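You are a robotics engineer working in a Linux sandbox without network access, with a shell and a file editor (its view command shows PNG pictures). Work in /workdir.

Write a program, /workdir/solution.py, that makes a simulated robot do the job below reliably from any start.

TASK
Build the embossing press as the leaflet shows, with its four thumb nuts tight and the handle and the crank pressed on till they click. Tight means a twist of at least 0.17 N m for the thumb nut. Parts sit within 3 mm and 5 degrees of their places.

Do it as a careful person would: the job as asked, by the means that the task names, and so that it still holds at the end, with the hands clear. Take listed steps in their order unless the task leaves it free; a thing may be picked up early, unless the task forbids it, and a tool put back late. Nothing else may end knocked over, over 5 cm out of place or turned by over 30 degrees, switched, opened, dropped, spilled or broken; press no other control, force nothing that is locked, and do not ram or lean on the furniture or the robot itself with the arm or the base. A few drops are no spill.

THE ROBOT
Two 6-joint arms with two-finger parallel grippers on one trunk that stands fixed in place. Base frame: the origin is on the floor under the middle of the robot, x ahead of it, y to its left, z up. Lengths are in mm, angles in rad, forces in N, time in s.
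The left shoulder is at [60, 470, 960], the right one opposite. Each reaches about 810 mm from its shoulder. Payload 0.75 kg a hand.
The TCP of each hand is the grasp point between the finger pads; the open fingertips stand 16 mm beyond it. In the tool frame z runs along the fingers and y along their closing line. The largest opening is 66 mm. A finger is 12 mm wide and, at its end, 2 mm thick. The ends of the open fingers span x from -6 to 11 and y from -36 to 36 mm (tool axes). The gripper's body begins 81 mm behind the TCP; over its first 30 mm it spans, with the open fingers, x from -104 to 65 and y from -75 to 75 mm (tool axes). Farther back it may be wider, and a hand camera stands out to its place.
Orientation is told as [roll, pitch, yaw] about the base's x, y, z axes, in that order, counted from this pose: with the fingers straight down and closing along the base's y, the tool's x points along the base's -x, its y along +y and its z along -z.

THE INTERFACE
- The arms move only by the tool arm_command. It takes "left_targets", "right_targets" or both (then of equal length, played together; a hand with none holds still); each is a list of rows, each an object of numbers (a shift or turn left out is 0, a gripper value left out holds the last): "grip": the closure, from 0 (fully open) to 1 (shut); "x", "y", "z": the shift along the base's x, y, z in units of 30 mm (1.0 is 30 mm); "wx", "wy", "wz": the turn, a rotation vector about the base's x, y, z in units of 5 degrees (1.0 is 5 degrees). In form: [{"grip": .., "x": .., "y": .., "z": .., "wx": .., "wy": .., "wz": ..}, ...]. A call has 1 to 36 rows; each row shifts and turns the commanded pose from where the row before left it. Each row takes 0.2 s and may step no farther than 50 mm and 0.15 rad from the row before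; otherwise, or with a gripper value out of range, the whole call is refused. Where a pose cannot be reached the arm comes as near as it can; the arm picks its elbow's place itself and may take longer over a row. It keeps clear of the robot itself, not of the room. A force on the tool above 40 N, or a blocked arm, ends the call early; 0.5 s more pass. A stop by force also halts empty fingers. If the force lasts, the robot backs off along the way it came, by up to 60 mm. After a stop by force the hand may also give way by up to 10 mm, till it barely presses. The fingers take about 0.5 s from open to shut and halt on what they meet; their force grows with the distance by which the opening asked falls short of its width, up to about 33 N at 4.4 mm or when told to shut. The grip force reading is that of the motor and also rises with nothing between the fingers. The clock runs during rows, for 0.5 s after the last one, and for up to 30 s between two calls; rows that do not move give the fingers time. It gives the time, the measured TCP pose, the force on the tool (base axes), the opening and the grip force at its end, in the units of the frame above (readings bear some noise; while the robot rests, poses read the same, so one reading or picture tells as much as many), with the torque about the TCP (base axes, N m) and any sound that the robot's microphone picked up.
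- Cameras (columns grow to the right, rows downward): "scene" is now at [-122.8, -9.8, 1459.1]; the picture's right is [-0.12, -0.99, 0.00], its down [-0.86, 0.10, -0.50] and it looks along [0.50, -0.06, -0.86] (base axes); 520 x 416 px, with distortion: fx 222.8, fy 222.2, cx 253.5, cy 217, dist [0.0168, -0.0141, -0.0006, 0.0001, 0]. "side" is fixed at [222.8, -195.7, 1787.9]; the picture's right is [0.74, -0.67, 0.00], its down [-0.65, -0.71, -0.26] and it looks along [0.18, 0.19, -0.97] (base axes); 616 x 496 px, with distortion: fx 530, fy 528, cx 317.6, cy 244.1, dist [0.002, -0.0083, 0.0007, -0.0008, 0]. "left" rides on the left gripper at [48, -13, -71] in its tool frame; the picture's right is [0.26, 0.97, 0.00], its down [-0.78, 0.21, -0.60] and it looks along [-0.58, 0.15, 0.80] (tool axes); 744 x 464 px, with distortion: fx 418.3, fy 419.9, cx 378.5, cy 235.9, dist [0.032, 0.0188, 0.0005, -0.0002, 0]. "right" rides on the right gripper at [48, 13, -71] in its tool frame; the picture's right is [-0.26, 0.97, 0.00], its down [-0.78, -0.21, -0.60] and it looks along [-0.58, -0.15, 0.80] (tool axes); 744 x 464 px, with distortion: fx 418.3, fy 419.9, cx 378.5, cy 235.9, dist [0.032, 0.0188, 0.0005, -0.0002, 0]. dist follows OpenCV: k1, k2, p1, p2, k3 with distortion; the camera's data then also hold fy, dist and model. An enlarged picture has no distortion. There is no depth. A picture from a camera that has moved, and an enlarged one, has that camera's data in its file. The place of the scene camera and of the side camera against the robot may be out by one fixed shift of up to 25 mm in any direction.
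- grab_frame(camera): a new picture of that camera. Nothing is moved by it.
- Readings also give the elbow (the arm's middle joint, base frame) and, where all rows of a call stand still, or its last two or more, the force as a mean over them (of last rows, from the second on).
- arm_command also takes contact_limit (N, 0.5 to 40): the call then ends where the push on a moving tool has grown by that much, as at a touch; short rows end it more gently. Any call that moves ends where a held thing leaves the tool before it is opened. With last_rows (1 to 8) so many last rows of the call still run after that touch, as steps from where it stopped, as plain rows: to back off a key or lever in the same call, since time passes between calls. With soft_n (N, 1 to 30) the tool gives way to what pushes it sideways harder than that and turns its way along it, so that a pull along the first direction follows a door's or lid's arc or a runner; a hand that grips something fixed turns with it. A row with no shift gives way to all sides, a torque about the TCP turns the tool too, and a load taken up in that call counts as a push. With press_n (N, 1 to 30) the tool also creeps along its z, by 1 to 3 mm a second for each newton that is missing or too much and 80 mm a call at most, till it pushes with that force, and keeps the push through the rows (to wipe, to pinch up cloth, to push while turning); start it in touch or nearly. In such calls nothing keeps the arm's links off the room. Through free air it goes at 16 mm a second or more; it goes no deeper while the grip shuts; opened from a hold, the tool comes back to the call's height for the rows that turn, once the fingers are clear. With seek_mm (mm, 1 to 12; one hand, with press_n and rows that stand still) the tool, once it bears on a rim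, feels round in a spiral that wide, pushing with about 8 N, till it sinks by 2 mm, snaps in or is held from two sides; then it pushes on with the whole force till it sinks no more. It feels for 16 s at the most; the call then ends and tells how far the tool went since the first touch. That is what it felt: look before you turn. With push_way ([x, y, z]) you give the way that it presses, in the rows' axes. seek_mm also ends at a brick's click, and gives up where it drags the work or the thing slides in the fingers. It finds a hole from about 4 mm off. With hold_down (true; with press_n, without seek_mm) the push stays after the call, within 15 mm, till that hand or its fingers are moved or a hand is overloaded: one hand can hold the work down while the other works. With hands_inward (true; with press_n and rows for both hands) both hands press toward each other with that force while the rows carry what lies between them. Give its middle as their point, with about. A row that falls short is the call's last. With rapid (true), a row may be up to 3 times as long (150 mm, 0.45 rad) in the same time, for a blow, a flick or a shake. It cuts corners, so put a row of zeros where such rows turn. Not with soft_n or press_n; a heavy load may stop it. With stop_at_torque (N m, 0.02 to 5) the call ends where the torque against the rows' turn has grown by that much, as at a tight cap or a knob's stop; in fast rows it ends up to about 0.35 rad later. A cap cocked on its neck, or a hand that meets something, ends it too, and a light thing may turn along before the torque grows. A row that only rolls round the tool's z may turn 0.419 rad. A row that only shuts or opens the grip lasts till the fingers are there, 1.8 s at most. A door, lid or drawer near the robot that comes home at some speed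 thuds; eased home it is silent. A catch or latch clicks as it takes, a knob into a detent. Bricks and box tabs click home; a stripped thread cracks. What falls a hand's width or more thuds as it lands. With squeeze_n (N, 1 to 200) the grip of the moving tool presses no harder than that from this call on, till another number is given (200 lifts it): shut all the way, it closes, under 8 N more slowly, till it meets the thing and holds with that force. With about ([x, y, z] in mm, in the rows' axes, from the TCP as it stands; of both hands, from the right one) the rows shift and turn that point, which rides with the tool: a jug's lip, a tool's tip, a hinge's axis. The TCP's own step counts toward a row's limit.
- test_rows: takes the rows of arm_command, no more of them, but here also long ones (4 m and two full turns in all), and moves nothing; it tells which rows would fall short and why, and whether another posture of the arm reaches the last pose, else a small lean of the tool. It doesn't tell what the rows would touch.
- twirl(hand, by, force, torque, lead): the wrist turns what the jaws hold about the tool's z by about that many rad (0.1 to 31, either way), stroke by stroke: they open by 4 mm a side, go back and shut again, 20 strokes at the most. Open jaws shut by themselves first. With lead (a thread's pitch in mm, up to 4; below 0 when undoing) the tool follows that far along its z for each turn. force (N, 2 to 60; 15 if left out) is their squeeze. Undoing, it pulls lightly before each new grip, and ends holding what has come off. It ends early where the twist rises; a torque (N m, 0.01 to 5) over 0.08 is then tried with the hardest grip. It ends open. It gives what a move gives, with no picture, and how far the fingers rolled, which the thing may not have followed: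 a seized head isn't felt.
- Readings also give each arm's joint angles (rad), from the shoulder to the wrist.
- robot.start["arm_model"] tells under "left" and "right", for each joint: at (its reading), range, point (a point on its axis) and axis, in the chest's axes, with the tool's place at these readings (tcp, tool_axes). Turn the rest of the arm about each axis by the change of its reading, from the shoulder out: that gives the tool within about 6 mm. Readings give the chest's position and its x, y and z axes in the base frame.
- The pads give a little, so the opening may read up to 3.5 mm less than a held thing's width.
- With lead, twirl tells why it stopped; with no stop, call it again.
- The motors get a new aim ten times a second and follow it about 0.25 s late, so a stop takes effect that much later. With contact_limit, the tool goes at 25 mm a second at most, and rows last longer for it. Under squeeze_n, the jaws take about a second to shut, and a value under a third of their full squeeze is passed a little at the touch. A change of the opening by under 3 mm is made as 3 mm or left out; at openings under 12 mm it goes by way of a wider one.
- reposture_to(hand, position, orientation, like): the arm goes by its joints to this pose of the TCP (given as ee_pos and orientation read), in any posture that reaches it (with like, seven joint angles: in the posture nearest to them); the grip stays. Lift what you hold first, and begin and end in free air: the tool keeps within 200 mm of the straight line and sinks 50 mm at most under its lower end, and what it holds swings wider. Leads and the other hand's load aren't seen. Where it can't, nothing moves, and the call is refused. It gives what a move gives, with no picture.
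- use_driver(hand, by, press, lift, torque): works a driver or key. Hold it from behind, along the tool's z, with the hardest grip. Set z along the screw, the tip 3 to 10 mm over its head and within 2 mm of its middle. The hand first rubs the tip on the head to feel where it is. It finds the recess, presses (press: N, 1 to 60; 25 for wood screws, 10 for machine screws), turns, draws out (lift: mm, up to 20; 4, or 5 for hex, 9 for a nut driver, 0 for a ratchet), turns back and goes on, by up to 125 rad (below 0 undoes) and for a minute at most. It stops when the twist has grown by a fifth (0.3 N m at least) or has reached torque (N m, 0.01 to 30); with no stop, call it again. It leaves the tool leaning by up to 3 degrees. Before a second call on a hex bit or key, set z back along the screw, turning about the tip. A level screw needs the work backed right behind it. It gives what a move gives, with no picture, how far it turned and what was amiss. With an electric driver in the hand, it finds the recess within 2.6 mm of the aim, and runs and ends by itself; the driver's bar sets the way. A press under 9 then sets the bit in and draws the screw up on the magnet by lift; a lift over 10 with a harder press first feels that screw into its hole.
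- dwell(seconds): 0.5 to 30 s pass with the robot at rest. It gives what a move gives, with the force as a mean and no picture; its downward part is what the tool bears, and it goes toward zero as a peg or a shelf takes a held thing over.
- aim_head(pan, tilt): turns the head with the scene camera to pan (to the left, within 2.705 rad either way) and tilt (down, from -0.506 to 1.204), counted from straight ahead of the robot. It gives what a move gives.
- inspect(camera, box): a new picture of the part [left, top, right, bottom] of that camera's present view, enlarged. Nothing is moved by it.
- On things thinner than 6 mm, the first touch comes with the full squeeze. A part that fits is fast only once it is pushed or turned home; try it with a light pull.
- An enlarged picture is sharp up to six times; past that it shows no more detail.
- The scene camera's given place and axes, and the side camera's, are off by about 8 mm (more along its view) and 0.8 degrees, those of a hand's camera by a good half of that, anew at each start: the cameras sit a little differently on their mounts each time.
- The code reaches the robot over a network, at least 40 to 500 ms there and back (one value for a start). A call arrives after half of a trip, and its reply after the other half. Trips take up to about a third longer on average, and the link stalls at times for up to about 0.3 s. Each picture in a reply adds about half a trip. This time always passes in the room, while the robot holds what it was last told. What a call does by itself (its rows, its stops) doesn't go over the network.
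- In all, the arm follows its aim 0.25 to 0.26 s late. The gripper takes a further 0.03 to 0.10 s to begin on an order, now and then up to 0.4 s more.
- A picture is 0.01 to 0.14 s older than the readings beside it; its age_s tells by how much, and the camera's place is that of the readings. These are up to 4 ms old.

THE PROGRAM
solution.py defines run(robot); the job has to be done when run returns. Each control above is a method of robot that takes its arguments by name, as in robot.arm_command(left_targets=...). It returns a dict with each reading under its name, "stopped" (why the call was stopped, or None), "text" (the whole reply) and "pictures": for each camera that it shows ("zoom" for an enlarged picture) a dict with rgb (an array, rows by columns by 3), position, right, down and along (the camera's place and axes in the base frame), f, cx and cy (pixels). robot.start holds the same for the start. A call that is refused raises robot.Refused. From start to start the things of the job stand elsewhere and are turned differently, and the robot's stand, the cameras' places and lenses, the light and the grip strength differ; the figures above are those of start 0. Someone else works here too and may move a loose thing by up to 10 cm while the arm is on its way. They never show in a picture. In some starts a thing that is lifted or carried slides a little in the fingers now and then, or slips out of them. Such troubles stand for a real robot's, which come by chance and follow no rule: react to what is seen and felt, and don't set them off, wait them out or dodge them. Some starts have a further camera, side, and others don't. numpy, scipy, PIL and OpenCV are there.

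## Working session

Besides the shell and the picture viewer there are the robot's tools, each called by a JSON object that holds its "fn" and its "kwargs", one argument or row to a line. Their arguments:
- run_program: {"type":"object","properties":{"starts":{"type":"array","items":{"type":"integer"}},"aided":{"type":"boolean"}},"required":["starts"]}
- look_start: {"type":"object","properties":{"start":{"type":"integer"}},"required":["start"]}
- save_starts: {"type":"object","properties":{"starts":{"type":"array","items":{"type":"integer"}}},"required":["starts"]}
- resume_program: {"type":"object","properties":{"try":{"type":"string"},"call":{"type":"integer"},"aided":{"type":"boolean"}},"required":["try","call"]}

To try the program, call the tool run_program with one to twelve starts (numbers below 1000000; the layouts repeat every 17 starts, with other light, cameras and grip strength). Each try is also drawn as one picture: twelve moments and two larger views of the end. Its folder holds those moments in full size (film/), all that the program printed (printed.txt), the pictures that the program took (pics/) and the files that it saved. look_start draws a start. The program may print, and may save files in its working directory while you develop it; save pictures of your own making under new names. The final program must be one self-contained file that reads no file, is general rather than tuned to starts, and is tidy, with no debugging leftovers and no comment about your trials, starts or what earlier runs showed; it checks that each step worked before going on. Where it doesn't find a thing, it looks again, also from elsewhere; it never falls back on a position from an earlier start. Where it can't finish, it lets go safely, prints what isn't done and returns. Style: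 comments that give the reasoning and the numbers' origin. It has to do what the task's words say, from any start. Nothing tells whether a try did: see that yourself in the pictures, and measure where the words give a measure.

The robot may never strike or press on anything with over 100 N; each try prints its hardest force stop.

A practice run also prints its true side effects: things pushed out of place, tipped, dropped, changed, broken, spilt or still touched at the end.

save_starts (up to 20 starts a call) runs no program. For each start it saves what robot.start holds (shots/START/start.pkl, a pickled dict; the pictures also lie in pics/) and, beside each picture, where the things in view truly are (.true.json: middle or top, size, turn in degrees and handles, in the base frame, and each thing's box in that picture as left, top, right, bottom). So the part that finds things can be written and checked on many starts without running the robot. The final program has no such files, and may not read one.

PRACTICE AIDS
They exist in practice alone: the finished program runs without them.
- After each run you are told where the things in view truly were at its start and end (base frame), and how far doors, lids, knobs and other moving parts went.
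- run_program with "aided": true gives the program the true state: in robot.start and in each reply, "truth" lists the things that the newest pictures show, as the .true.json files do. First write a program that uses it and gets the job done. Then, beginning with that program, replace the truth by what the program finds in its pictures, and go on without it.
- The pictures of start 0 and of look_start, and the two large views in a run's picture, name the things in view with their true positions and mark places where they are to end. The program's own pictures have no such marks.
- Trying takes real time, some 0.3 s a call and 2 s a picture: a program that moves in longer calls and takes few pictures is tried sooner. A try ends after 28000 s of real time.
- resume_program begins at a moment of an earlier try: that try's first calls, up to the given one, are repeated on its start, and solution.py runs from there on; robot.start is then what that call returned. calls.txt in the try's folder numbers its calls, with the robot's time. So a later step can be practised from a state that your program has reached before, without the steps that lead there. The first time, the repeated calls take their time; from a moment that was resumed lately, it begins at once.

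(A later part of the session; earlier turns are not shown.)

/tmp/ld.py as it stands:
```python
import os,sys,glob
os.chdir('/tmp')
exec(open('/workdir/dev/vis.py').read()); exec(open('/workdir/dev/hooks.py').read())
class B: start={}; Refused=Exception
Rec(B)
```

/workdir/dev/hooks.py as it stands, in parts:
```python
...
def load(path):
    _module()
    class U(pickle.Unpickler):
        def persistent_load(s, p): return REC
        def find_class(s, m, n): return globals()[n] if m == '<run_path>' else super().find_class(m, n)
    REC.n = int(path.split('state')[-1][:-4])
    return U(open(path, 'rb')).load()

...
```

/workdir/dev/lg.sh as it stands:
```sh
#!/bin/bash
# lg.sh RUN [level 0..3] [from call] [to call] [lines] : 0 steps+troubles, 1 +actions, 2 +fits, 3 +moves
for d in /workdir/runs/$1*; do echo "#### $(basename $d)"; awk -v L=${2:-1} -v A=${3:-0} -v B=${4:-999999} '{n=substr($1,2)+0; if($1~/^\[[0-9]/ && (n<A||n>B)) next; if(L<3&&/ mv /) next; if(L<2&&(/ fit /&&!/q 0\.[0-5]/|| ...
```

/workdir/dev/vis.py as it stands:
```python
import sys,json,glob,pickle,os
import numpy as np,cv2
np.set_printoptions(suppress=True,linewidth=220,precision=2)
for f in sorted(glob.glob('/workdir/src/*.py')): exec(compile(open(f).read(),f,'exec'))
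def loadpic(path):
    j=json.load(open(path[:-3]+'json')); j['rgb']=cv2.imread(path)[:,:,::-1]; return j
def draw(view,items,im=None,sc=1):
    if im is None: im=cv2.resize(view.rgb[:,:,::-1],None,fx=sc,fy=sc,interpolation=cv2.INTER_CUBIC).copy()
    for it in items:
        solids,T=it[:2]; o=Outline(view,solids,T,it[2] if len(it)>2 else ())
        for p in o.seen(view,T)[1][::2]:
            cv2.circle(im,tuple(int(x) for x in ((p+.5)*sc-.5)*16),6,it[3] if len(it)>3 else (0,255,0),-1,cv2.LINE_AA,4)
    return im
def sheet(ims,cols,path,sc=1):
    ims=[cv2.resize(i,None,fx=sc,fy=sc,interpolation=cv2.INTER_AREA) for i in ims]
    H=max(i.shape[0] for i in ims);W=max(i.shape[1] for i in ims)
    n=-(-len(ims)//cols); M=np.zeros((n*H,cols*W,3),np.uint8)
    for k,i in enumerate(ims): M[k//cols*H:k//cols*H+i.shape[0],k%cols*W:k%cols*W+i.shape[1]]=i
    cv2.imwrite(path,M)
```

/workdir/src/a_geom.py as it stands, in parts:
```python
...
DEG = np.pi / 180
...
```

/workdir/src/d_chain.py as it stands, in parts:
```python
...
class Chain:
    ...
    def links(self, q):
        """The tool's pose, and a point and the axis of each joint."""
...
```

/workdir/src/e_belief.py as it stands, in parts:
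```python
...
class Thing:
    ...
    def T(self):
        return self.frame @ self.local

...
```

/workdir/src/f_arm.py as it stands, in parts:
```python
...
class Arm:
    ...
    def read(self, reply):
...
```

```bash
cd /workdir && dev/lg.sh 045_start0 3 1205 1256 70 | grep -v " fit "; grep -h heard runs/045*/log.txt | sed 's/.*heard/heard/' | cut -c1-40 | sort | uniq -c
```

```text
#### 045_start0
[1218 1945s] study True rel [17.2 -0.2 0.3] h 17.2 tilt 0.1 yaw -0.0 F[-0 -0 -2] w15.1
[1219 1948s] mv r 4 [0.9 0.3 -0.3 0.4 0.1 -0.2] F[-2 -2 2] w15.1 tw -0.05
[1220 1950s] mv r 5 [-0.2 -2.8 -0.4 0.1 0.4 -0.2] F[-12 -13 11] w15.1 tw -0.07
[1222 1950s] study True rel [-0.4 0.7 -0.5] h -0.4 tilt 0.4 yaw -0.3 F[-12 -13 11] w15.1
[1222 1950s] let_go right F[-12 -13 11] w15.1
[1223 1952s] mv r 1 [-0 0.1 -0 0.1 0.1 0] F[-5 -6 7] w15.1 tw -0.04
[1225 1956s] mv r 6 [1 -0.6 0.9 0.2 -0.2 0.1] F[3 2 -3] w22.1 tw -0.05
[1226 1958s] mv r 3 free [2.4 -1.2 -1.5 0 -0.1 -0.2] F[4 3 -3] w22.1 tw -0.03
[1229 1959s] study True rel [2.6 0.1 -0.1] h 2.6 tilt 4.1 yaw 0.9 F[0 -0 -1] w66.0
[1229 1959s] press bridge left lean 5
[1230 1967s] mv l 25 free [2 2.2 2.7 -0 -0.2 0.3] F[-5 5 -1] w65.7 tw 0.00
[1233 1972s] mv l 8 free [1 -0.1 0.1 -0.2 -0.2 -0.2] F[-0 -1 2] w0.0 tw 0.01
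[1234 1973s] mv l 1 free [0.6 -0.1 -0.5 0.1 -0 -0.1] F[2 -2 1] w0.0 tw -0.01
[1235 1974s] mv l 3 [0.9 -0.4 4.6 -0.1 -0 -0.2] F[4 -5 -0] w0.0 tw 0.00
[1236 1975s] mv l 1 [0 0 -8] [0.5 0.4 1.9 -0.2 -0.1 -0.1] F[2 1 9] w0.0 tw -0.04
[1237 1976s] mv l 1 [0 0 -15] [0.7 0.5 1.9 -0.1 -0.1 -0.1] F[-3 5 19] w0.0 tw 0.04
[1238 1977s] mv l 1 [0 0 -22] [0.7 0.7 1.9 -0.1 -0.1 -0.1] F[-2 2 25] w0.0 tw 0.01
[1238 1977s] press crank right lean 59
[1239 1979s] mv r 4 free [-1.8 -0 1 -0.2 0.4 0.1] F[1 1 2] w66.0 tw -0.02
[1242 1983s] mv r 9 free [0.9 0.1 -1.2 0.1 0 -0] F[-2 -3 2] w0.0 tw 0.03
[1243 1984s] mv r 1 free [1.6 -0.4 -0.1 0 -0.1 -0.1] F[-1 -2 -2] w0.0 tw -0.03
[1244 1985s] mv r 1 free [0.5 0.6 0.3 0.2 -0.1 -0.2] F[2 2 -3] w0.0 tw 0.02
[1245 1987s] mv r 3 [-1 -0.2 -1.3 0.1 -0.1 0.1] F[-4 -3 2] w0.0 tw 0.02
[1246 1988s] mv r 1 [1.5 2.6 0.2] [-1.8 -0.1 -1 0.2 0.3 0.1] F[-5 -7 -4] w0.0 tw -0.04
[1247 1989s] mv r 1 [3 5.2 0.4] [-0.6 -0.3 -0.2 0.3 -0.1 0.1] F[-8 -13 -3] w0.0 tw 0.05
[1248 1990s] ! heard: snap
[1248 1990s] mv r 1 [4.6 7.7 0.6] [0.4 0.1 1.3 0.7 -0.2 -0.1] F[-10 -16 -2] w0.0 tw 0.02
[1249 1991s] mv r 1 [6.1 10.3 0.9] [-0.6 0.9 1.3 0.6 -0.4 0.1] F[-12 -20 -2] w0.0 tw -0.03
[1250 1992s] mv r 1 [7.6 12.9 1.1] [-1.8 1.8 1.6 0.8 -0.1 0.5] F[-16 -25 -2] w0.0 tw -0.02
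[1251 1993s] mv r 1 [9.1 15.5 1.3] [-1.4 1.9 2 0.9 -0.4 0.6] F[-19 -30 -2] w0.0 tw 0.06
[1252 1994s] mv r 1 [10.7 18 1.5] [-0.6 2.8 3.7 1.4 -0.6 0.4] F[-20 -32 -3] w0.0 tw -0.03
[1253 1995s] mv r 1 [12.2 20.6 1.7] [-0.8 4.6 6.2 2.3 -0.9 0.6] F[-20 -32 -4] w0.0 tw -0.05
[1254 1996s] !! stopped in row 1 (right hand): the force on the tool passed its limit at 44 N @ snap_on>press>play>send>call
[1255 1997s] mv l 1 [1.2 -3 4.1 -0.8 -0.4 -0] F[8 -9 0] w0.0 tw -0.03
[1255 1997s] let_go left F[8 -9 0] w0.0
[1256 1998s] mv l 1 [1.2 -2.1 4.7 -0.7 -0.5 -0.1] F[8 -9 -0] w0.0 tw -0.02
      4 heard: snap
      1 heard: snap | hardest press of base, tru
```

```bash
cd /workdir
dev/lg.sh 045_start10 3 205 216 30 | grep -v " fit "; dev/lg.sh 045_start10 3 960 972 30 | grep -v " fit "; grep -E "^ *(213|968|973)\b" runs/045_start10/calls.txt | cut -c1-300; ls runs/045_start10 | tr '\n' ' '; cat > /tmp/t.py <<'E'
exec(open('/tmp/ld.py').read())
for n in (968,972):
    J=load('/workdir/runs/045_start10/state%d.pkl'%n); a=J.arms[1]; print(a.q/DEG,a.reply['right_elbow'],a.T[:3,3], a.chain.low/DEG,a.chain.high/DEG)
E
python /tmp/t.py
```

```text
#### 045_start10
[205 338s] mv l 1 free [0 -0.6 -0.6 -0.1 0 -0] F[-3 0 0] w30.5 tw -0.03
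[206 339s] shut want 16.0 F[-7 1 0] w15.2 miss [1 -0.8 -0.3 -0.2 -0.1 0]
[207 341s] mv l 7 [-1.8 1.2 -5.1 0.2 0.6 0.1] F[1 0 -5] w15.2 tw -0.01
[208 341s] insert left lean 1
[210 353s] mv l 31 free [-2.2 0.1 -6.2 0.8 -0.1 -0.1] F[5 -12 -2] w15.2 tw -0.03
[211 361s] ! right OOR: row 33 (row 33: the arm would meet the robot's body; short by 7.0 mm and 0.105 rad) | the right upper arm leant on something, up to 8 N
[212 362s] !! stopped in row 4 (right hand): the arm was blocked (hand on the robot's body) @ mount>insert>stand_by>watch>travel>play>send>call
[213 363s] ! the right upper arm leant on something, up to 21 N | hardest press of base, trunk or arm so far: 43 N
[213 363s] mv l 1 [0.4 -0.5 2.5 -0.1 -0.1 0] F[2 -6 -1] w15.2 tw 0.01
[214 365s] ! the right upper arm leant on something, up to 14 N | hardest press of base, trunk or arm so far: 43 N
[214 365s] mv l 7 [1.6 -2.4 14.1 -1.6 -0.7 0.2] F[-1 2 -0] w15.2 tw 0.02
[216 366s] ! the right upper arm leant on something, up to 17 N | hardest press of base, trunk or arm so far: 43 N
[216 366s] mv r 1 [-0.7 1.7 0.9 0.3 0.2 -0.3] F[-0 0 -2] w65.8 tw 0.07
[216 366s] insert left lean 1
#### 045_start10
[960 1451s] ! hardest press of base, trunk or arm so far: 43 N
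[960 1451s] mv r 4 free [0 -0.8 0.1 0.3 0.4 0.1] F[-5 -4 1] w30.0 tw 0.04
[961 1453s] mv r 8 free [-1 0.8 -1.6 -0.2 -0.2 0.2] F[-6 -5 2] w30.0 tw 0.00
[962 1454s] mv r 1 free [-2 1.5 -0.7 -0.1 0 0.3] F[-6 -6 1] w30.0 tw 0.04
[963 1454s] mv r 1 free [-0.2 0.3 -0.6 0.1 0.2 -0] F[0 -0 -2] w30.0 tw 0.01
[964 1456s] shut want 16.0 F[-0 -0 -0] w15.2 miss [0.5 0.7 1.2 0.1 0.2 -0.3]
[965 1458s] mv r 7 [-0.5 -0.2 -5.7 -0.4 0.6 -0] F[0 1 -3] w15.2 tw -0.01
[966 1458s] insert right lean 45
[968 1470s] !! stopped in row 13 (right hand): the arm was blocked (upper arm on something outside) @ snap_on>mount>insert>travel>play>send>call
[969 1470s] ! the right upper arm leant on something, up to 34 N | hardest press of base, trunk or arm so far: 43 N
[969 1470s] mv l 1 [0.1 -0.1 0.1 0 -0 0] F[-0 -1 -2] w66.0 tw 0.01
[970 1471s] ! the right upper arm leant on something, up to 6 N | hardest press of base, trunk or arm so far: 43 N
[970 1471s] mv r 1 [-0.1 0.1 -0 0.2 0.3 -0.2] F[1 1 -1] w15.2 tw 0.00
[971 1474s] insert right lean 45
[972 1475s] !! stopped in row 4 (right hand): the force on the tool passed its limit at 40 N @ snap_on>mount>insert>travel>play>send>call
213 362.9 s arm_command
968 1469.6 s arm_command
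973 1476.2 s arm_command
calls.txt film film.png log.txt o pics printed.txt solution.py state1032.pkl state1067.pkl state1115.pkl state156.pkl state200.pkl state212.pkl state22.pkl state259.pkl state297.pkl state338.pkl state36.pkl state399.pkl state440.pkl state484.pkl state521.pkl state559.pkl state593.pkl state639.pkl state685.pkl state721.pkl state772.pkl state803.pkl state915.pkl state968.pkl state972.pkl [ 59.  -31.2 163.3 -17.2   8.8  15.9] [7.0, -560.0, 1248.0] [ 199.9 -263.8  894.6] [-175. -104.    2. -175. -105. -175.] [175.  70. 178. 175. 126. 175.]
[ 59.  -31.5 154.   -5.9  30.    9.5] [5.9, -561.0, 1247.0] [ 193.5 -265.4  911.4] [-175. -104.    2. -175. -105. -175.] [175.  70. 178. 175. 126. 175.]
```

View /workdir/runs/045_start10/film.png

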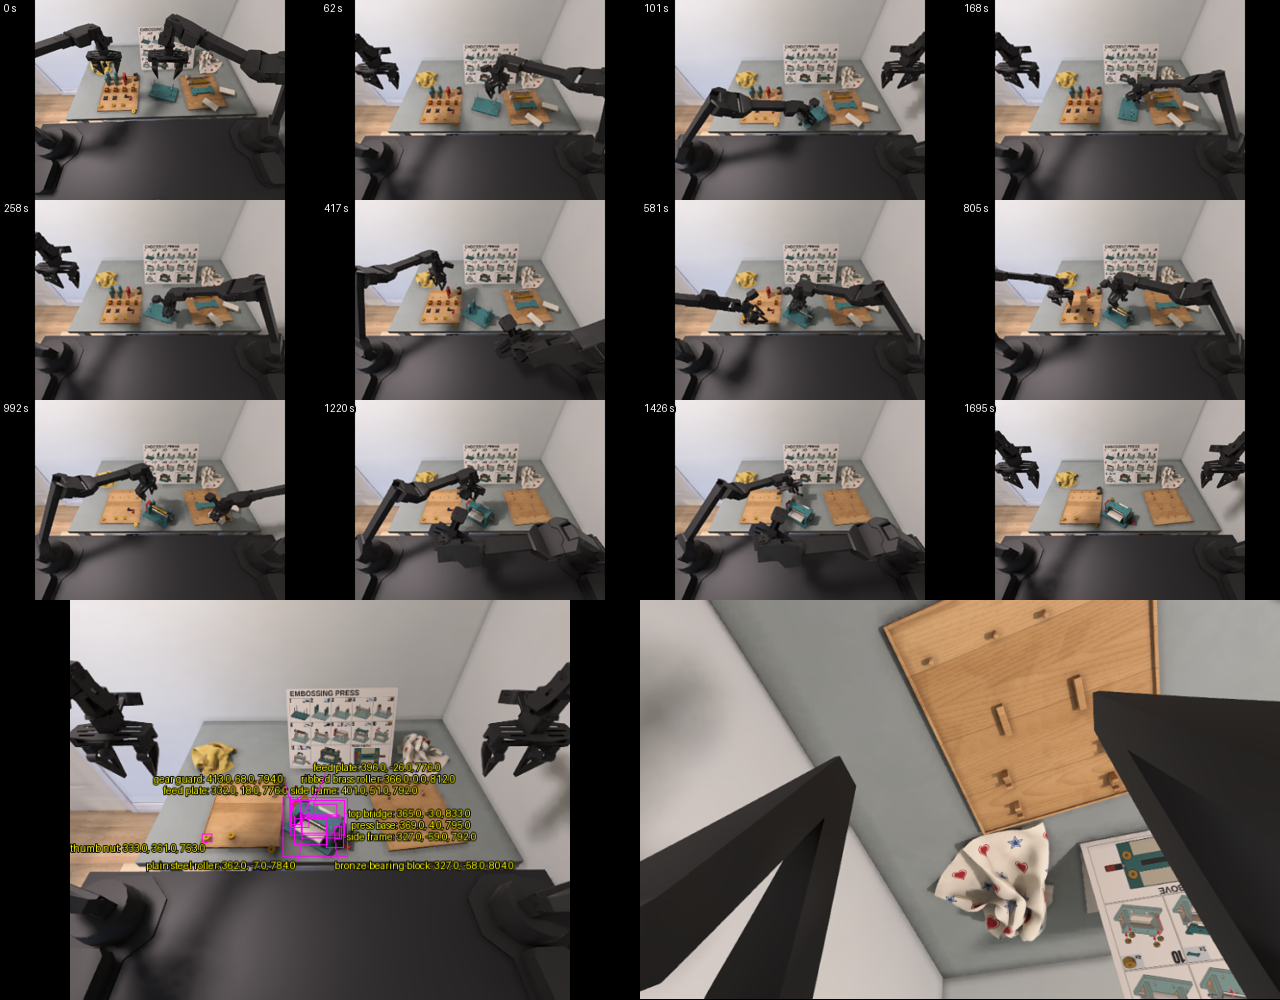

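```bash
cd /workdir && cat > /tmp/t.py <<'E'
exec(open('/tmp/ld.py').read())
for r,n in ((10,212),(4,1073),(4,1079),(4,1086)):
    J=load('/workdir/runs/045_start%d/state%d.pkl'%(r,n)); a=J.arms[1]; print(a.q/DEG,a.reply['right_elbow'],a.T[:3,3], 'z',a.T[:3,2],'x',a.T[:3,0],'wrist',a.chain.links(a.q)[1][4])
E
python /tmp/t.py; grep -h "out of reach" runs/045*/log.txt | sed 's/.*: row [0-9]* (//; s/row [0-9]*: //' | cut -c1-150 | sort | uniq -c | sort -rn | head -20;  dev/lg.sh 045_start4 2 1030 1073 50 | grep -v -E "fit . (base|frame|bridge)"
```

```text
[ 77.4 -29.4 148.2 -10.9  73.1  95. ] [38.9, -562.9, 1251.1] [ 115.3 -348.5  911.6] z [ 0.1 -0.2 -1. ] x [-0.9  0.3 -0.1] wrist [  96.5 -306.5 1106. ]
[  51.2   10.3  147.6 -148.9   16.8  175.9] [129.9, -382.7, 1245.0] [ 294.5 -218.5  807.4] z [ 0.5  0.4 -0.8] x [-0.8 -0.2 -0.6] wrist [ 201.  -294.5  966.6]
[  53.7   24.1  148.9 -161.7   34.3  175.8] [163.9, -327.0, 1208.9] [ 285.5 -214.1  760.3] z [ 0.5  0.4 -0.8] x [-0.6 -0.5 -0.6] wrist [ 186.1 -297.7  911.8]
[  53.8   24.1  148.9 -161.7   34.4  175.8] [163.9, -327.0, 1208.9] [ 285.2 -214.1  760.2] z [ 0.5  0.4 -0.8] x [-0.6 -0.5 -0.6] wrist [ 185.8 -297.7  911.7]
      2 the arm would meet the robot's body; short by 12.0 mm and 0.14 rad)
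      1 the arm would meet the robot's body; short by 7.0 mm and 0.105 rad) | the right upper arm leant on something, up to 8 N
      1 the arm would meet the robot's body; short by 6.0 mm and 0.0 rad)
      1 the arm would meet the robot's body; short by 27.0 mm and 0.14 rad)
      1 the arm would meet the robot's body; short by 27.0 mm and 0.0 rad)
      1 the arm would meet the robot's body; short by 13.0 mm and 0.087 rad)
      1 the arm would meet the robot's body; short by 12.0 mm and 0.0 rad)
      1 the arm would meet the robot's body; short by 11.0 mm and 0.14 rad)
      1 the arm can't take that pose from this posture; short by 7.0 mm and 0.0 rad)
      1 the arm can't take that pose from this posture; short by 6.0 mm and 0.087 rad)
      1 the arm can't take that pose from this posture; short by 3.0 mm and 0.052 rad)
      1 joint 4 at its end (1 is at the shoulder); short by 13.0 mm and 0.122 rad)
#### 045_start4
[1033 1714s] fit l nut q 0.90 n 141 d [-0.2 0 -0.3 0.1 0.1 0.1]
[1033 1714s] fit r nut q 0.91 n 124 d [0.2 0 -0 -0 0 0]
[1033 1714s] study True rel [-0.3 -0.3 -6] h -6.0 tilt 0.1 yaw 0.1 F[4 4 -1] w65.5
[1033 1714s] == STEP 25 snap_on crank cpu 208
[1033 1714s] take crank13 left lean 52 sw 0 at [398.4 138.4 754] room 1.9
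[1035 1728s] fit l crank q 0.71 n 103 d [0 0.4 -0.6 -0.1 0.2 0.3]
[1035 1728s] fit l crank q 0.75 n 103 d [-3.7 -0.6 0.3 -1 -0.6 -0.9]
[1039 1735s] shut want 15.6 F[-1 -0 4] w14.4 miss [-0.3 0.2 -0.9 -0 -0.2 -0.4]
[1041 1737s] fit l crank q 0.86 n 55 d [-3.7 -2.7 0.2 0.5 1 -2.6]
[1041 1737s] put_down left [328.1 99.4 749.3]
[1044 1748s] fit l crank q 0.89 n 56 d [0.1 0.3 0.3 0.1 -0.2 -0]
[1046 1751s] let_go left F[-4 6 11] w14.2
[1052 1759s] fit l crank q 0.81 n 104 d [1.4 -6.1 0.5 0.3 -0.7 0.7]
[1052 1759s] take crank13 right lean 22 sw 0 at [340.2 116.9 763.2] room 6.9
[1054 1764s] fit r crank q 0.98 n 54 d [0.8 -1.1 1 -0.1 -0 -0.5]
[1058 1771s] shut want 16.0 F[-3 -6 2] w15.2 miss [0.1 1 0.3 -0 0.1 -0.2]
[1060 1774s] fit r crank q 0.84 n 54 d [0.1 -0.1 -0 -2.1 -3.2 -4.6]
[1060 1774s] insert right lean 45
[1066 1791s] fit l steel roller q 0.70 n 69 d [-0.1 0 -0 0.4 0.5 0.2]
[1066 1791s] fit r steel roller q 0.32 n 14 d [-0.4 0.7 0.2 -1.9 -2.1 -0.5]
[1066 1791s] fit l steel roller q 0.70 n 69 d [-0.1 0 -0 0.4 0.5 0.2]
[1066 1791s] fit l crank q 0.84 n 126 d [2.9 2.3 -0.2 -0.5 0.5 -0.6]
[1066 1791s] fit r crank q 0.86 n 58 d [-0.1 0 0.1 -0.2 -0.3 -0]
[1066 1791s] study True rel [32.4 -0.1 -0.9] h 32.4 tilt 1.0 yaw -0.8 F[-2 -2 8] w15.2
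[1066 1791s] !! the crank has slid in the fingers @ snap_on>mount>insert
[1070 1797s] fit r crank q 0.84 n 59 d [-0.2 -0.1 0 -0.1 -0.2 0.1]
[1070 1797s] put_down right [523.1 -155.6 743.3]
[1071 1802s] ! right OOR: row 5 (row 5: the arm can't take that pose from this posture; short by 7.0 mm and 0.0 rad)
[1072 1808s] OFF right q [51.2 10.3 147.6 -148.9 16.8 175.9] d [-21.5 31.9 -66.4 166.4 23.6 -38.7] F[-2 -3 1] w15.2
[1073 1808s] fit r crank q 0.87 n 58 d [-0.2 -0.1 -0 0 -0.1 0]
[1073 1808s] !! the right arm doesn't reach @ snap_on>mount>fetch>put_down>settle>slide
```

```bash
cd /workdir && dev/lg.sh 045_start13 1 395 516 32;  dev/lg.sh 045_start1 1 170 301 30
```

```text
#### 045_start13
[401 657s] shut want 23.2 F[3 -1 5] w22.4 miss [-0.8 0.6 -1.2 0.2 -0.1 0.2]
[403 659s] insert left lean 22
[409 682s] study True rel [-0.1 -0.5 72] h 72.0 tilt 0.5 yaw -0.2 F[1 -1 0] w22.4
[413 688s] study True rel [-0.1 -1.3 45.2] h 45.2 tilt 0.3 yaw -0.0 F[-0 -2 1] w22.4
[421 696s] study True rel [1.2 0.4 43.3] h 43.3 tilt 0.3 yaw -0.0 F[-1 3 -2] w22.4
[431 710s] study True rel [0.4 0.3 4.1] h 4.1 tilt 0.2 yaw 0.1 F[-2 4 8] w22.4
[435 714s] study True rel [-0 -0.6 4.1] h 4.1 tilt 0.1 yaw -0.0 F[4 -9 -3] w22.4
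[438 718s] study True rel [0.8 0.3 4.3] h 4.3 tilt 0.4 yaw 0.1 F[-2 2 3] w22.4
[442 722s] study True rel [0.1 0.3 7.4] h 7.4 tilt 0.1 yaw -0.0 F[2 -6 -3] w22.4
[445 725s] study True rel [0.6 0.4 4.1] h 4.1 tilt 0.2 yaw 0.1 F[-4 13 6] w22.4
[450 730s] study True rel [0.1 0.3 6.2] h 6.2 tilt 0.0 yaw -0.1 F[4 -13 -4] w22.4
[453 735s] study True rel [0.1 0.3 4] h 3.9 tilt 0.6 yaw -0.1 F[-3 4 12] w22.4
[458 740s] study True rel [0.5 -0.5 7.8] h 7.8 tilt 0.0 yaw 0.2 F[-2 8 -1] w22.4
[461 743s] study True rel [0.8 0.4 4.3] h 4.3 tilt 0.7 yaw 0.0 F[-1 -0 5] w22.4
[466 748s] study True rel [-0.2 -0.5 10] h 10.0 tilt 0.1 yaw -0.0 F[-4 8 -2] w22.4
[469 751s] study True rel [0.3 0.4 4.2] h 4.2 tilt 0.5 yaw 0.1 F[-0 2 3] w22.4
[473 756s] study True rel [0.1 -0.6 6.8] h 6.8 tilt 0.2 yaw 0.1 F[4 -7 -3] w22.4
[476 760s] study True rel [0.6 0.4 4.1] h 4.1 tilt 0.5 yaw -0.0 F[-1 -1 9] w22.4
[480 764s] study True rel [0.4 -0.5 7.6] h 7.6 tilt 0.2 yaw 0.0 F[-1 1 -3] w22.4
[483 767s] study True rel [0.8 0.4 4.2] h 4.2 tilt 0.6 yaw 0.1 F[-0 1 4] w22.4
[488 772s] study True rel [0 0.3 10.4] h 10.4 tilt 0.2 yaw 0.3 F[-2 9 -2] w22.4
[491 776s] study True rel [0.7 0.5 4.2] h 4.2 tilt 0.3 yaw 0.2 F[-2 5 5] w22.4
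[496 781s] study True rel [0.1 -0.4 5.5] h 5.5 tilt 0.1 yaw 0.1 F[5 -12 -3] w22.4
[499 784s] study True rel [0.7 0.4 4.2] h 4.2 tilt 0.3 yaw 0.0 F[-2 5 4] w22.4
[504 790s] study True rel [0.4 0.1 7.6] h 7.6 tilt 0.2 yaw -0.2 F[4 -11 -3] w22.4
[507 794s] study True rel [-0.1 -0.2 3] h 3.0 tilt 0.5 yaw -0.3 F[-3 6 7] w22.4
[512 800s] study True rel [0.7 0.4 8.8] h 8.8 tilt 0.1 yaw -0.0 F[-3 9 -1] w22.4
[515 804s] study True rel [0.8 0.4 3.2] h 3.2 tilt 0.1 yaw -0.1 F[-3 5 10] w22.4
[516 807s] !! the block doesn't go in @ mount>insert
#### 045_start1
[187 277s] == STEP 4 mount frame cpu 36
[187 277s] take frame6 left lean 30 sw 0 at [663.3 245.4 776.5] room 19.0
[197 292s] shut want 16.0 F[-6 1 2] w15.4 miss [-0.5 -1.5 -1.1 -0 0.1 -0.3]
[199 294s] insert left lean 30
[203 303s] study True rel [2.1 -3.2 98.6] h 98.6 tilt 0.8 yaw -0.1 F[2 -3 -0] w15.4
[206 305s] study True rel [-0.3 -0.2 97.1] h 97.1 tilt 0.1 yaw 0.1 F[5 -6 -1] w15.4
[215 320s] study True rel [0.5 1.1 24.4] h 24.4 tilt 0.4 yaw -0.3 F[-3 4 1] w15.4
[220 324s] study True rel [0.4 -0.5 27.1] h 27.1 tilt 0.2 yaw 0.0 F[1 -0 -3] w15.4
[223 326s] study True rel [0.6 0.3 24.1] h 24.1 tilt 0.2 yaw 0.0 F[-0 0 -1] w15.4
[228 330s] study True rel [0.2 -0.9 27.1] h 27.1 tilt 0.2 yaw 0.2 F[3 -5 -2] w15.4
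[231 332s] study True rel [1.1 0.6 24.8] h 24.8 tilt 0.2 yaw 0.0 F[-1 0 0] w15.4
[235 335s] study True rel [-0.1 -0.1 27.9] h 27.9 tilt 0.2 yaw -0.1 F[7 -10 -3] w15.4
[238 338s] study True rel [0.7 -0.6 23.5] h 23.5 tilt 0.1 yaw 0.0 F[-3 4 -0] w15.4
[242 341s] study True rel [0.1 0.3 27.5] h 27.5 tilt 0.1 yaw -0.2 F[-1 3 -2] w15.4
[245 343s] study True rel [0.1 -0.8 23.1] h 23.1 tilt 0.1 yaw 0.2 F[-3 4 -1] w15.4
[250 347s] study True rel [0.4 0.4 27.7] h 27.7 tilt 0.2 yaw -0.2 F[0 -1 -0] w15.4
[253 350s] study True rel [0.3 0.5 23.4] h 23.4 tilt 0.1 yaw 0.0 F[-0 0 1] w15.4
[258 354s] study True rel [0 -0.2 26.9] h 26.9 tilt 0.2 yaw 0.1 F[3 -6 -3] w15.4
[261 356s] study True rel [0.5 -0.9 21.9] h 21.9 tilt 0.1 yaw -0.0 F[-4 4 -0] w15.4
[265 359s] study True rel [0.8 0.4 26.7] h 26.7 tilt 0.3 yaw 0.3 F[-4 7 -1] w15.4 SLID [2.5 0.8 -1.2 -1.1 2 0.3]
[268 362s] study True rel [1.3 0.7 21] h 21.0 tilt 0.2 yaw -0.1 F[-1 -0 1] w15.4 SLID [2.8 0.8 -1.2 -1.2 2.3 0.5]
[273 365s] study True rel [0.1 -0.9 22.8] h 22.8 tilt 0.3 yaw 0.1 F[4 -7 -4] w15.4 SLID [2.9 0.8 -1.2 -1.2 2.3 0.4]
[276 368s] study True rel [-0 0.4 20.6] h 20.6 tilt 0.2 yaw -0.1 F[-1 0 0] w15.4 SLID [2.9 0.8 -1.1 -1.2 2.4 0.4]
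[281 371s] study True rel [-0.1 0 23.3] h 23.3 tilt 0.1 yaw -0.1 F[5 -9 -4] w15.4 SLID [2.9 0.8 -1.2 -1.2 2.4 0.4]
[284 374s] study True rel [-0.1 0.4 20.4] h 20.5 tilt 0.3 yaw -0.1 F[-0 0 1] w15.4 SLID [2.9 0.8 -1.2 -1.2 2.5 0.4]
[289 377s] study True rel [-0.1 -0.5 25.6] h 25.6 tilt 0.1 yaw -0.2 F[-1 2 -1] w15.4 SLID [3 0.8 -1.2 -1.2 2.5 0.4]
[292 380s] study True rel [0.2 0.5 21.4] h 21.3 tilt 0.2 yaw -0.3 F[-1 0 0] w15.4 SLID [3.1 0.8 -1.2 -1.2 2.8 0.4]
[297 384s] study True rel [-0.1 -1 25.1] h 25.1 tilt 0.1 yaw -0.0 F[-3 2 -1] w15.4 SLID [3.3 0.8 -1.3 -1.1 2.8 0.4]
[300 386s] study True rel [-0.1 0.4 20.7] h 20.7 tilt 0.2 yaw -0.2 F[-2 2 0] w15.4 SLID [3.4 0.8 -1.2 -1.1 3.1 0.4]
[301 388s] !! the frame doesn't go in @ mount>insert
#### 045_start10
[208 341s] insert left lean 1
[211 361s] ! right OOR: row 33 (row 33: the arm would meet the robot's body; short by 7.0 mm and 0.105 rad) | the right upper arm leant on something, up to 8 N
[212 362s] !! stopped in row 4 (right hand): the arm was blocked (hand on the robot's body) @ mount>insert>stand_by>watch>travel>play>send>call
[213 363s] ! the right upper arm leant on something, up to 21 N | hardest press of base, trunk or arm so far: 43 N
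[214 365s] ! the right upper arm leant on something, up to 14 N | hardest press of base, trunk or arm so far: 43 N
[216 366s] ! the right upper arm leant on something, up to 17 N | hardest press of base, trunk or arm so far: 43 N
[216 366s] insert left lean 1
[217 368s] ! the right upper arm leant on something, up to 15 N | hardest press of base, trunk or arm so far: 43 N
[218 368s] ! reposture_to None the right upper arm leant on something, up to 11 N | hardest press of base, trunk or arm so far: 43 N
[219 371s] ! the right upper arm leant on something, up to 13 N | hardest press of base, trunk or arm so far: 43 N
[220 372s] ! reposture_to None hardest press of base, trunk or arm so far: 43 N
[222 372s] study True rel [3.2 2.3 110.8] h 110.8 tilt 0.8 yaw -0.0 F[0 -1 -3] w15.2
[230 378s] study True rel [1.1 0.6 98.3] h 98.3 tilt 0.3 yaw 0.2 F[-0 2 -0] w15.2
[237 384s] study True rel [0.9 1.1 93.4] h 93.4 tilt 0.2 yaw -0.1 F[2 -6 2] w15.2
[241 386s] study True rel [0.5 -0 97.4] h 97.4 tilt 0.1 yaw -0.1 F[2 -4 -1] w15.2
[252 401s] study True rel [0.7 0.7 -0.8] h -0.7 tilt 0.1 yaw 0.2 F[1 -3 10] w15.2
[252 401s] let_go left F[1 -3 10] w15.2
[259 408s] study True rel [0.3 0.9 -0.6] h -0.6 tilt 0.1 yaw 0.2 F[3 -6 -2] w66.0
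[259 408s] == STEP 5 mount block cpu 45
[259 408s] take block14 left lean 15 sw 0 at [461.4 351.3 760] room 9.2
[266 427s] shut want 23.2 F[-1 1 4] w23.0 miss [-0.1 -0.4 -0.2 -0 0.1 -0.1]
[268 429s] insert left lean 14
[273 446s] study True rel [0.3 1.1 102.6] h 102.6 tilt 0.1 yaw 0.1 F[-0 0 0] w23.0
[277 449s] study True rel [0.7 -0.7 74.3] h 74.3 tilt 0.2 yaw -0.1 F[-0 -0 -0] w23.0
[281 451s] study True rel [-0.5 -0.1 70] h 70.0 tilt 0.1 yaw 0.2 F[1 -1 -4] w23.0
[290 462s] study True rel [0.4 0.7 0.4] h 0.4 tilt 0.1 yaw 0.1 F[-2 2 8] w23.0
[290 462s] let_go left F[-2 2 8] w23.0
[297 469s] study True rel [0.5 0.6 0.3] h 0.3 tilt 0.1 yaw 0.2 F[1 -2 -2] w66.0
[297 469s] == STEP 6 mount block cpu 50
[297 469s] take block16 left lean 15 sw 0 at [464.5 228.6 760] room 9.1
#### 045_start12
[261 407s] study True rel [-2.3 -1.8 93.7] h 93.7 tilt 0.1 yaw 0.3 F[0 0 -1] w26.2 SLID [-2.5 0.1 -0.3 0.9 -0.5 -0]
[267 418s] study True rel [-0.6 -0.2 29.1] h 29.1 tilt 0.2 yaw 0.2 F[0 0 -1] w26.2
[271 424s] study True rel [1.5 -0.1 22] h 22.0 tilt 0.2 yaw 0.1 F[-4 -6 -2] w26.2
[277 432s] fit l base q 0.55 n 204 d [0.1 0.2 -0 -0 -0 -0.1]
[277 432s] fit l base q 0.59 n 203 d [0 -0.2 -0.1 -0 0 -0.1]
[277 432s] fit l steel roller q 0.45 n 168 d [-0 -0.1 0.3 0.5 -0.5 -0.4]
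[277 432s] fit r steel roller q 0.52 n 160 d [-0.2 0.3 -0 0.1 0.1 0.2]
[277 432s] fit r steel roller q 0.52 n 160 d [-0.2 0.3 -0 0.1 0.1 0.2]
[277 432s] fit l steel roller q 0.45 n 168 d [-0 -0.1 0.3 0.5 -0.5 -0.4]
[277 432s] study True rel [-1.4 1.1 10.1] h 10.1 tilt 7.7 yaw -0.9 F[-0 -3 16] w26.2 SLID [-1.8 -1.5 1.3 -2.3 -7.2 0.7]
[282 442s] study True rel [-1.7 0.1 16.9] h 16.9 tilt 1.4 yaw 0.3 F[-4 -8 2] w26.2 SLID [-2.3 -0.1 0.3 -7.3 -8.4 -0.3]
[285 447s] fit l steel roller q 0.43 n 164 d [-0.1 -0.1 0.3 0.8 -0.1 -0.3]
[285 447s] fit r steel roller q 0.58 n 132 d [-0.2 0.3 -0.1 -0.1 0 0.1]
[285 447s] fit r steel roller q 0.58 n 132 d [-0.2 0.3 -0.1 -0.1 0 0.1]
[285 447s] fit l steel roller q 0.42 n 168 d [-0.1 -0 0.1 -0.1 0 -0]
[285 447s] study True rel [-1.2 0.2 10.8] h 10.8 tilt 7.8 yaw 0.3 F[-5 -8 6] w26.2 SLID [-1.8 -0.1 0.5 -9.7 -15.8 -0.7]
[286 452s] !! the right arm doesn't reach @ mount>insert>centre>slide
[290 456s] !! there is no way to take the steel roller @ mount>fetch
[294 462s] !! there is no way to take the steel roller @ mount>fetch
[298 466s] !! there is no way to take the steel roller @ mount>fetch
 File "solution.py", line 2532, in run
 save(job, 'end'); job.finish()
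 ~~~~~~~~~~^^
 File "solution.py", line 2385, in finish
 self.put_down(arm, max(spots, key=lambda s: arm.reaches(s.poses @ grip) * 50
 ~~~^^^^^^^^^^^^^^^^^^^^^^^^^^^^^^^^^^^^^^^^^^^^^^^^^^^^^^
 + hand_room(obstacles, s.T @ grip, arm.opening + 8)).T)
 ^^^^^^^^^^^^^^^^^^^^^^^^^^^^^^^^^^^^^^^^^^^^^^^^^^^^
ValueError: max() iterable argument is empty

#### 045_start13
[170 268s] study True rel [0.4 1.1 72.9] h 72.9 tilt 0.2 yaw -0.2 F[0 -2 13] w15.4
[175 272s] study True rel [0.3 -0.5 76.2] h 76.2 tilt 0.3 yaw 0.1 F[1 -2 -3] w15.4
[178 275s] study True rel [0.7 1.1 73.4] h 73.4 tilt 0.4 yaw 0.1 F[2 -8 5] w15.4
[182 278s] study True rel [0.4 0.2 78.6] h 78.6 tilt 0.3 yaw 0.1 F[0 -2 -1] w15.4
[191 292s] study True rel [0.5 0.6 -0.5] h -0.5 tilt 0.2 yaw 0.1 F[-2 4 4] w15.4
[191 292s] let_go left F[-2 4 4] w15.4
[198 300s] study True rel [0.7 0.7 -0.4] h -0.4 tilt 0.2 yaw 0.2 F[3 -8 -2] w65.9
[198 300s] == STEP 5 mount block cpu 36
[198 300s] take block14 left lean 15 sw 0 at [461.3 208.4 760] room 9.1
[209 329s] shut want 23.2 F[3 -1 -0] w22.4 miss [-0.7 0.2 -0.7 0.1 0.2 -0.1]
[211 331s] insert left lean 14
[217 353s] study True rel [-1.9 -1.2 101.1] h 101.1 tilt 0.7 yaw -0.3 F[1 -1 1] w22.4
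[221 358s] study True rel [-0.4 -1.5 74.6] h 74.6 tilt 0.2 yaw 0.0 F[1 -0 1] w22.4
[227 364s] study True rel [0.2 1.4 69.4] h 69.4 tilt 0.0 yaw 0.1 F[0 2 -4] w22.4
[236 372s] study True rel [0.7 0.3 65] h 65.0 tilt 0.3 yaw 0.0 F[0 0 0] w22.4
[241 377s] study True rel [0.6 0 66.9] h 66.9 tilt 0.3 yaw -0.2 F[5 -7 -3] w22.4
[250 393s] study True rel [1 0.6 1.5] h 1.5 tilt 0.5 yaw -0.1 F[1 -1 1] w22.4
[250 393s] let_go left F[1 -1 1] w22.4
[257 402s] study True rel [0.8 0.4 0.2] h 0.3 tilt 0.2 yaw -0.2 F[3 -4 -1] w65.6
[257 402s] == STEP 6 mount block cpu 45
[257 402s] take block17 left lean 30 sw 0 at [463.5 99.4 760] room 6.9
[267 424s] shut want 23.2 F[-0 1 1] w22.7 miss [0.7 -1.3 0.5 -0.2 0 -0]
[269 426s] insert left lean 30
[274 441s] fit l frame q 0.49 n 59 d [-0.2 -0.2 0.4 -0 0.1 0]
[274 441s] fit r block q 0.54 n 192 d [0 0 -0 -0 -0 0.1]
[274 441s] study True rel [3.9 -2.1 100.2] h 100.2 tilt 0.8 yaw -0.6 F[0 -2 0] w22.7
[280 448s] study True rel [1 -0.4 72.5] h 72.5 tilt 0.5 yaw 0.1 F[3 -9 -2] w22.7
[288 456s] study True rel [-0.1 -1.2 71.3] h 71.3 tilt 0.4 yaw -0.1 F[-3 6 -2] w22.7
```

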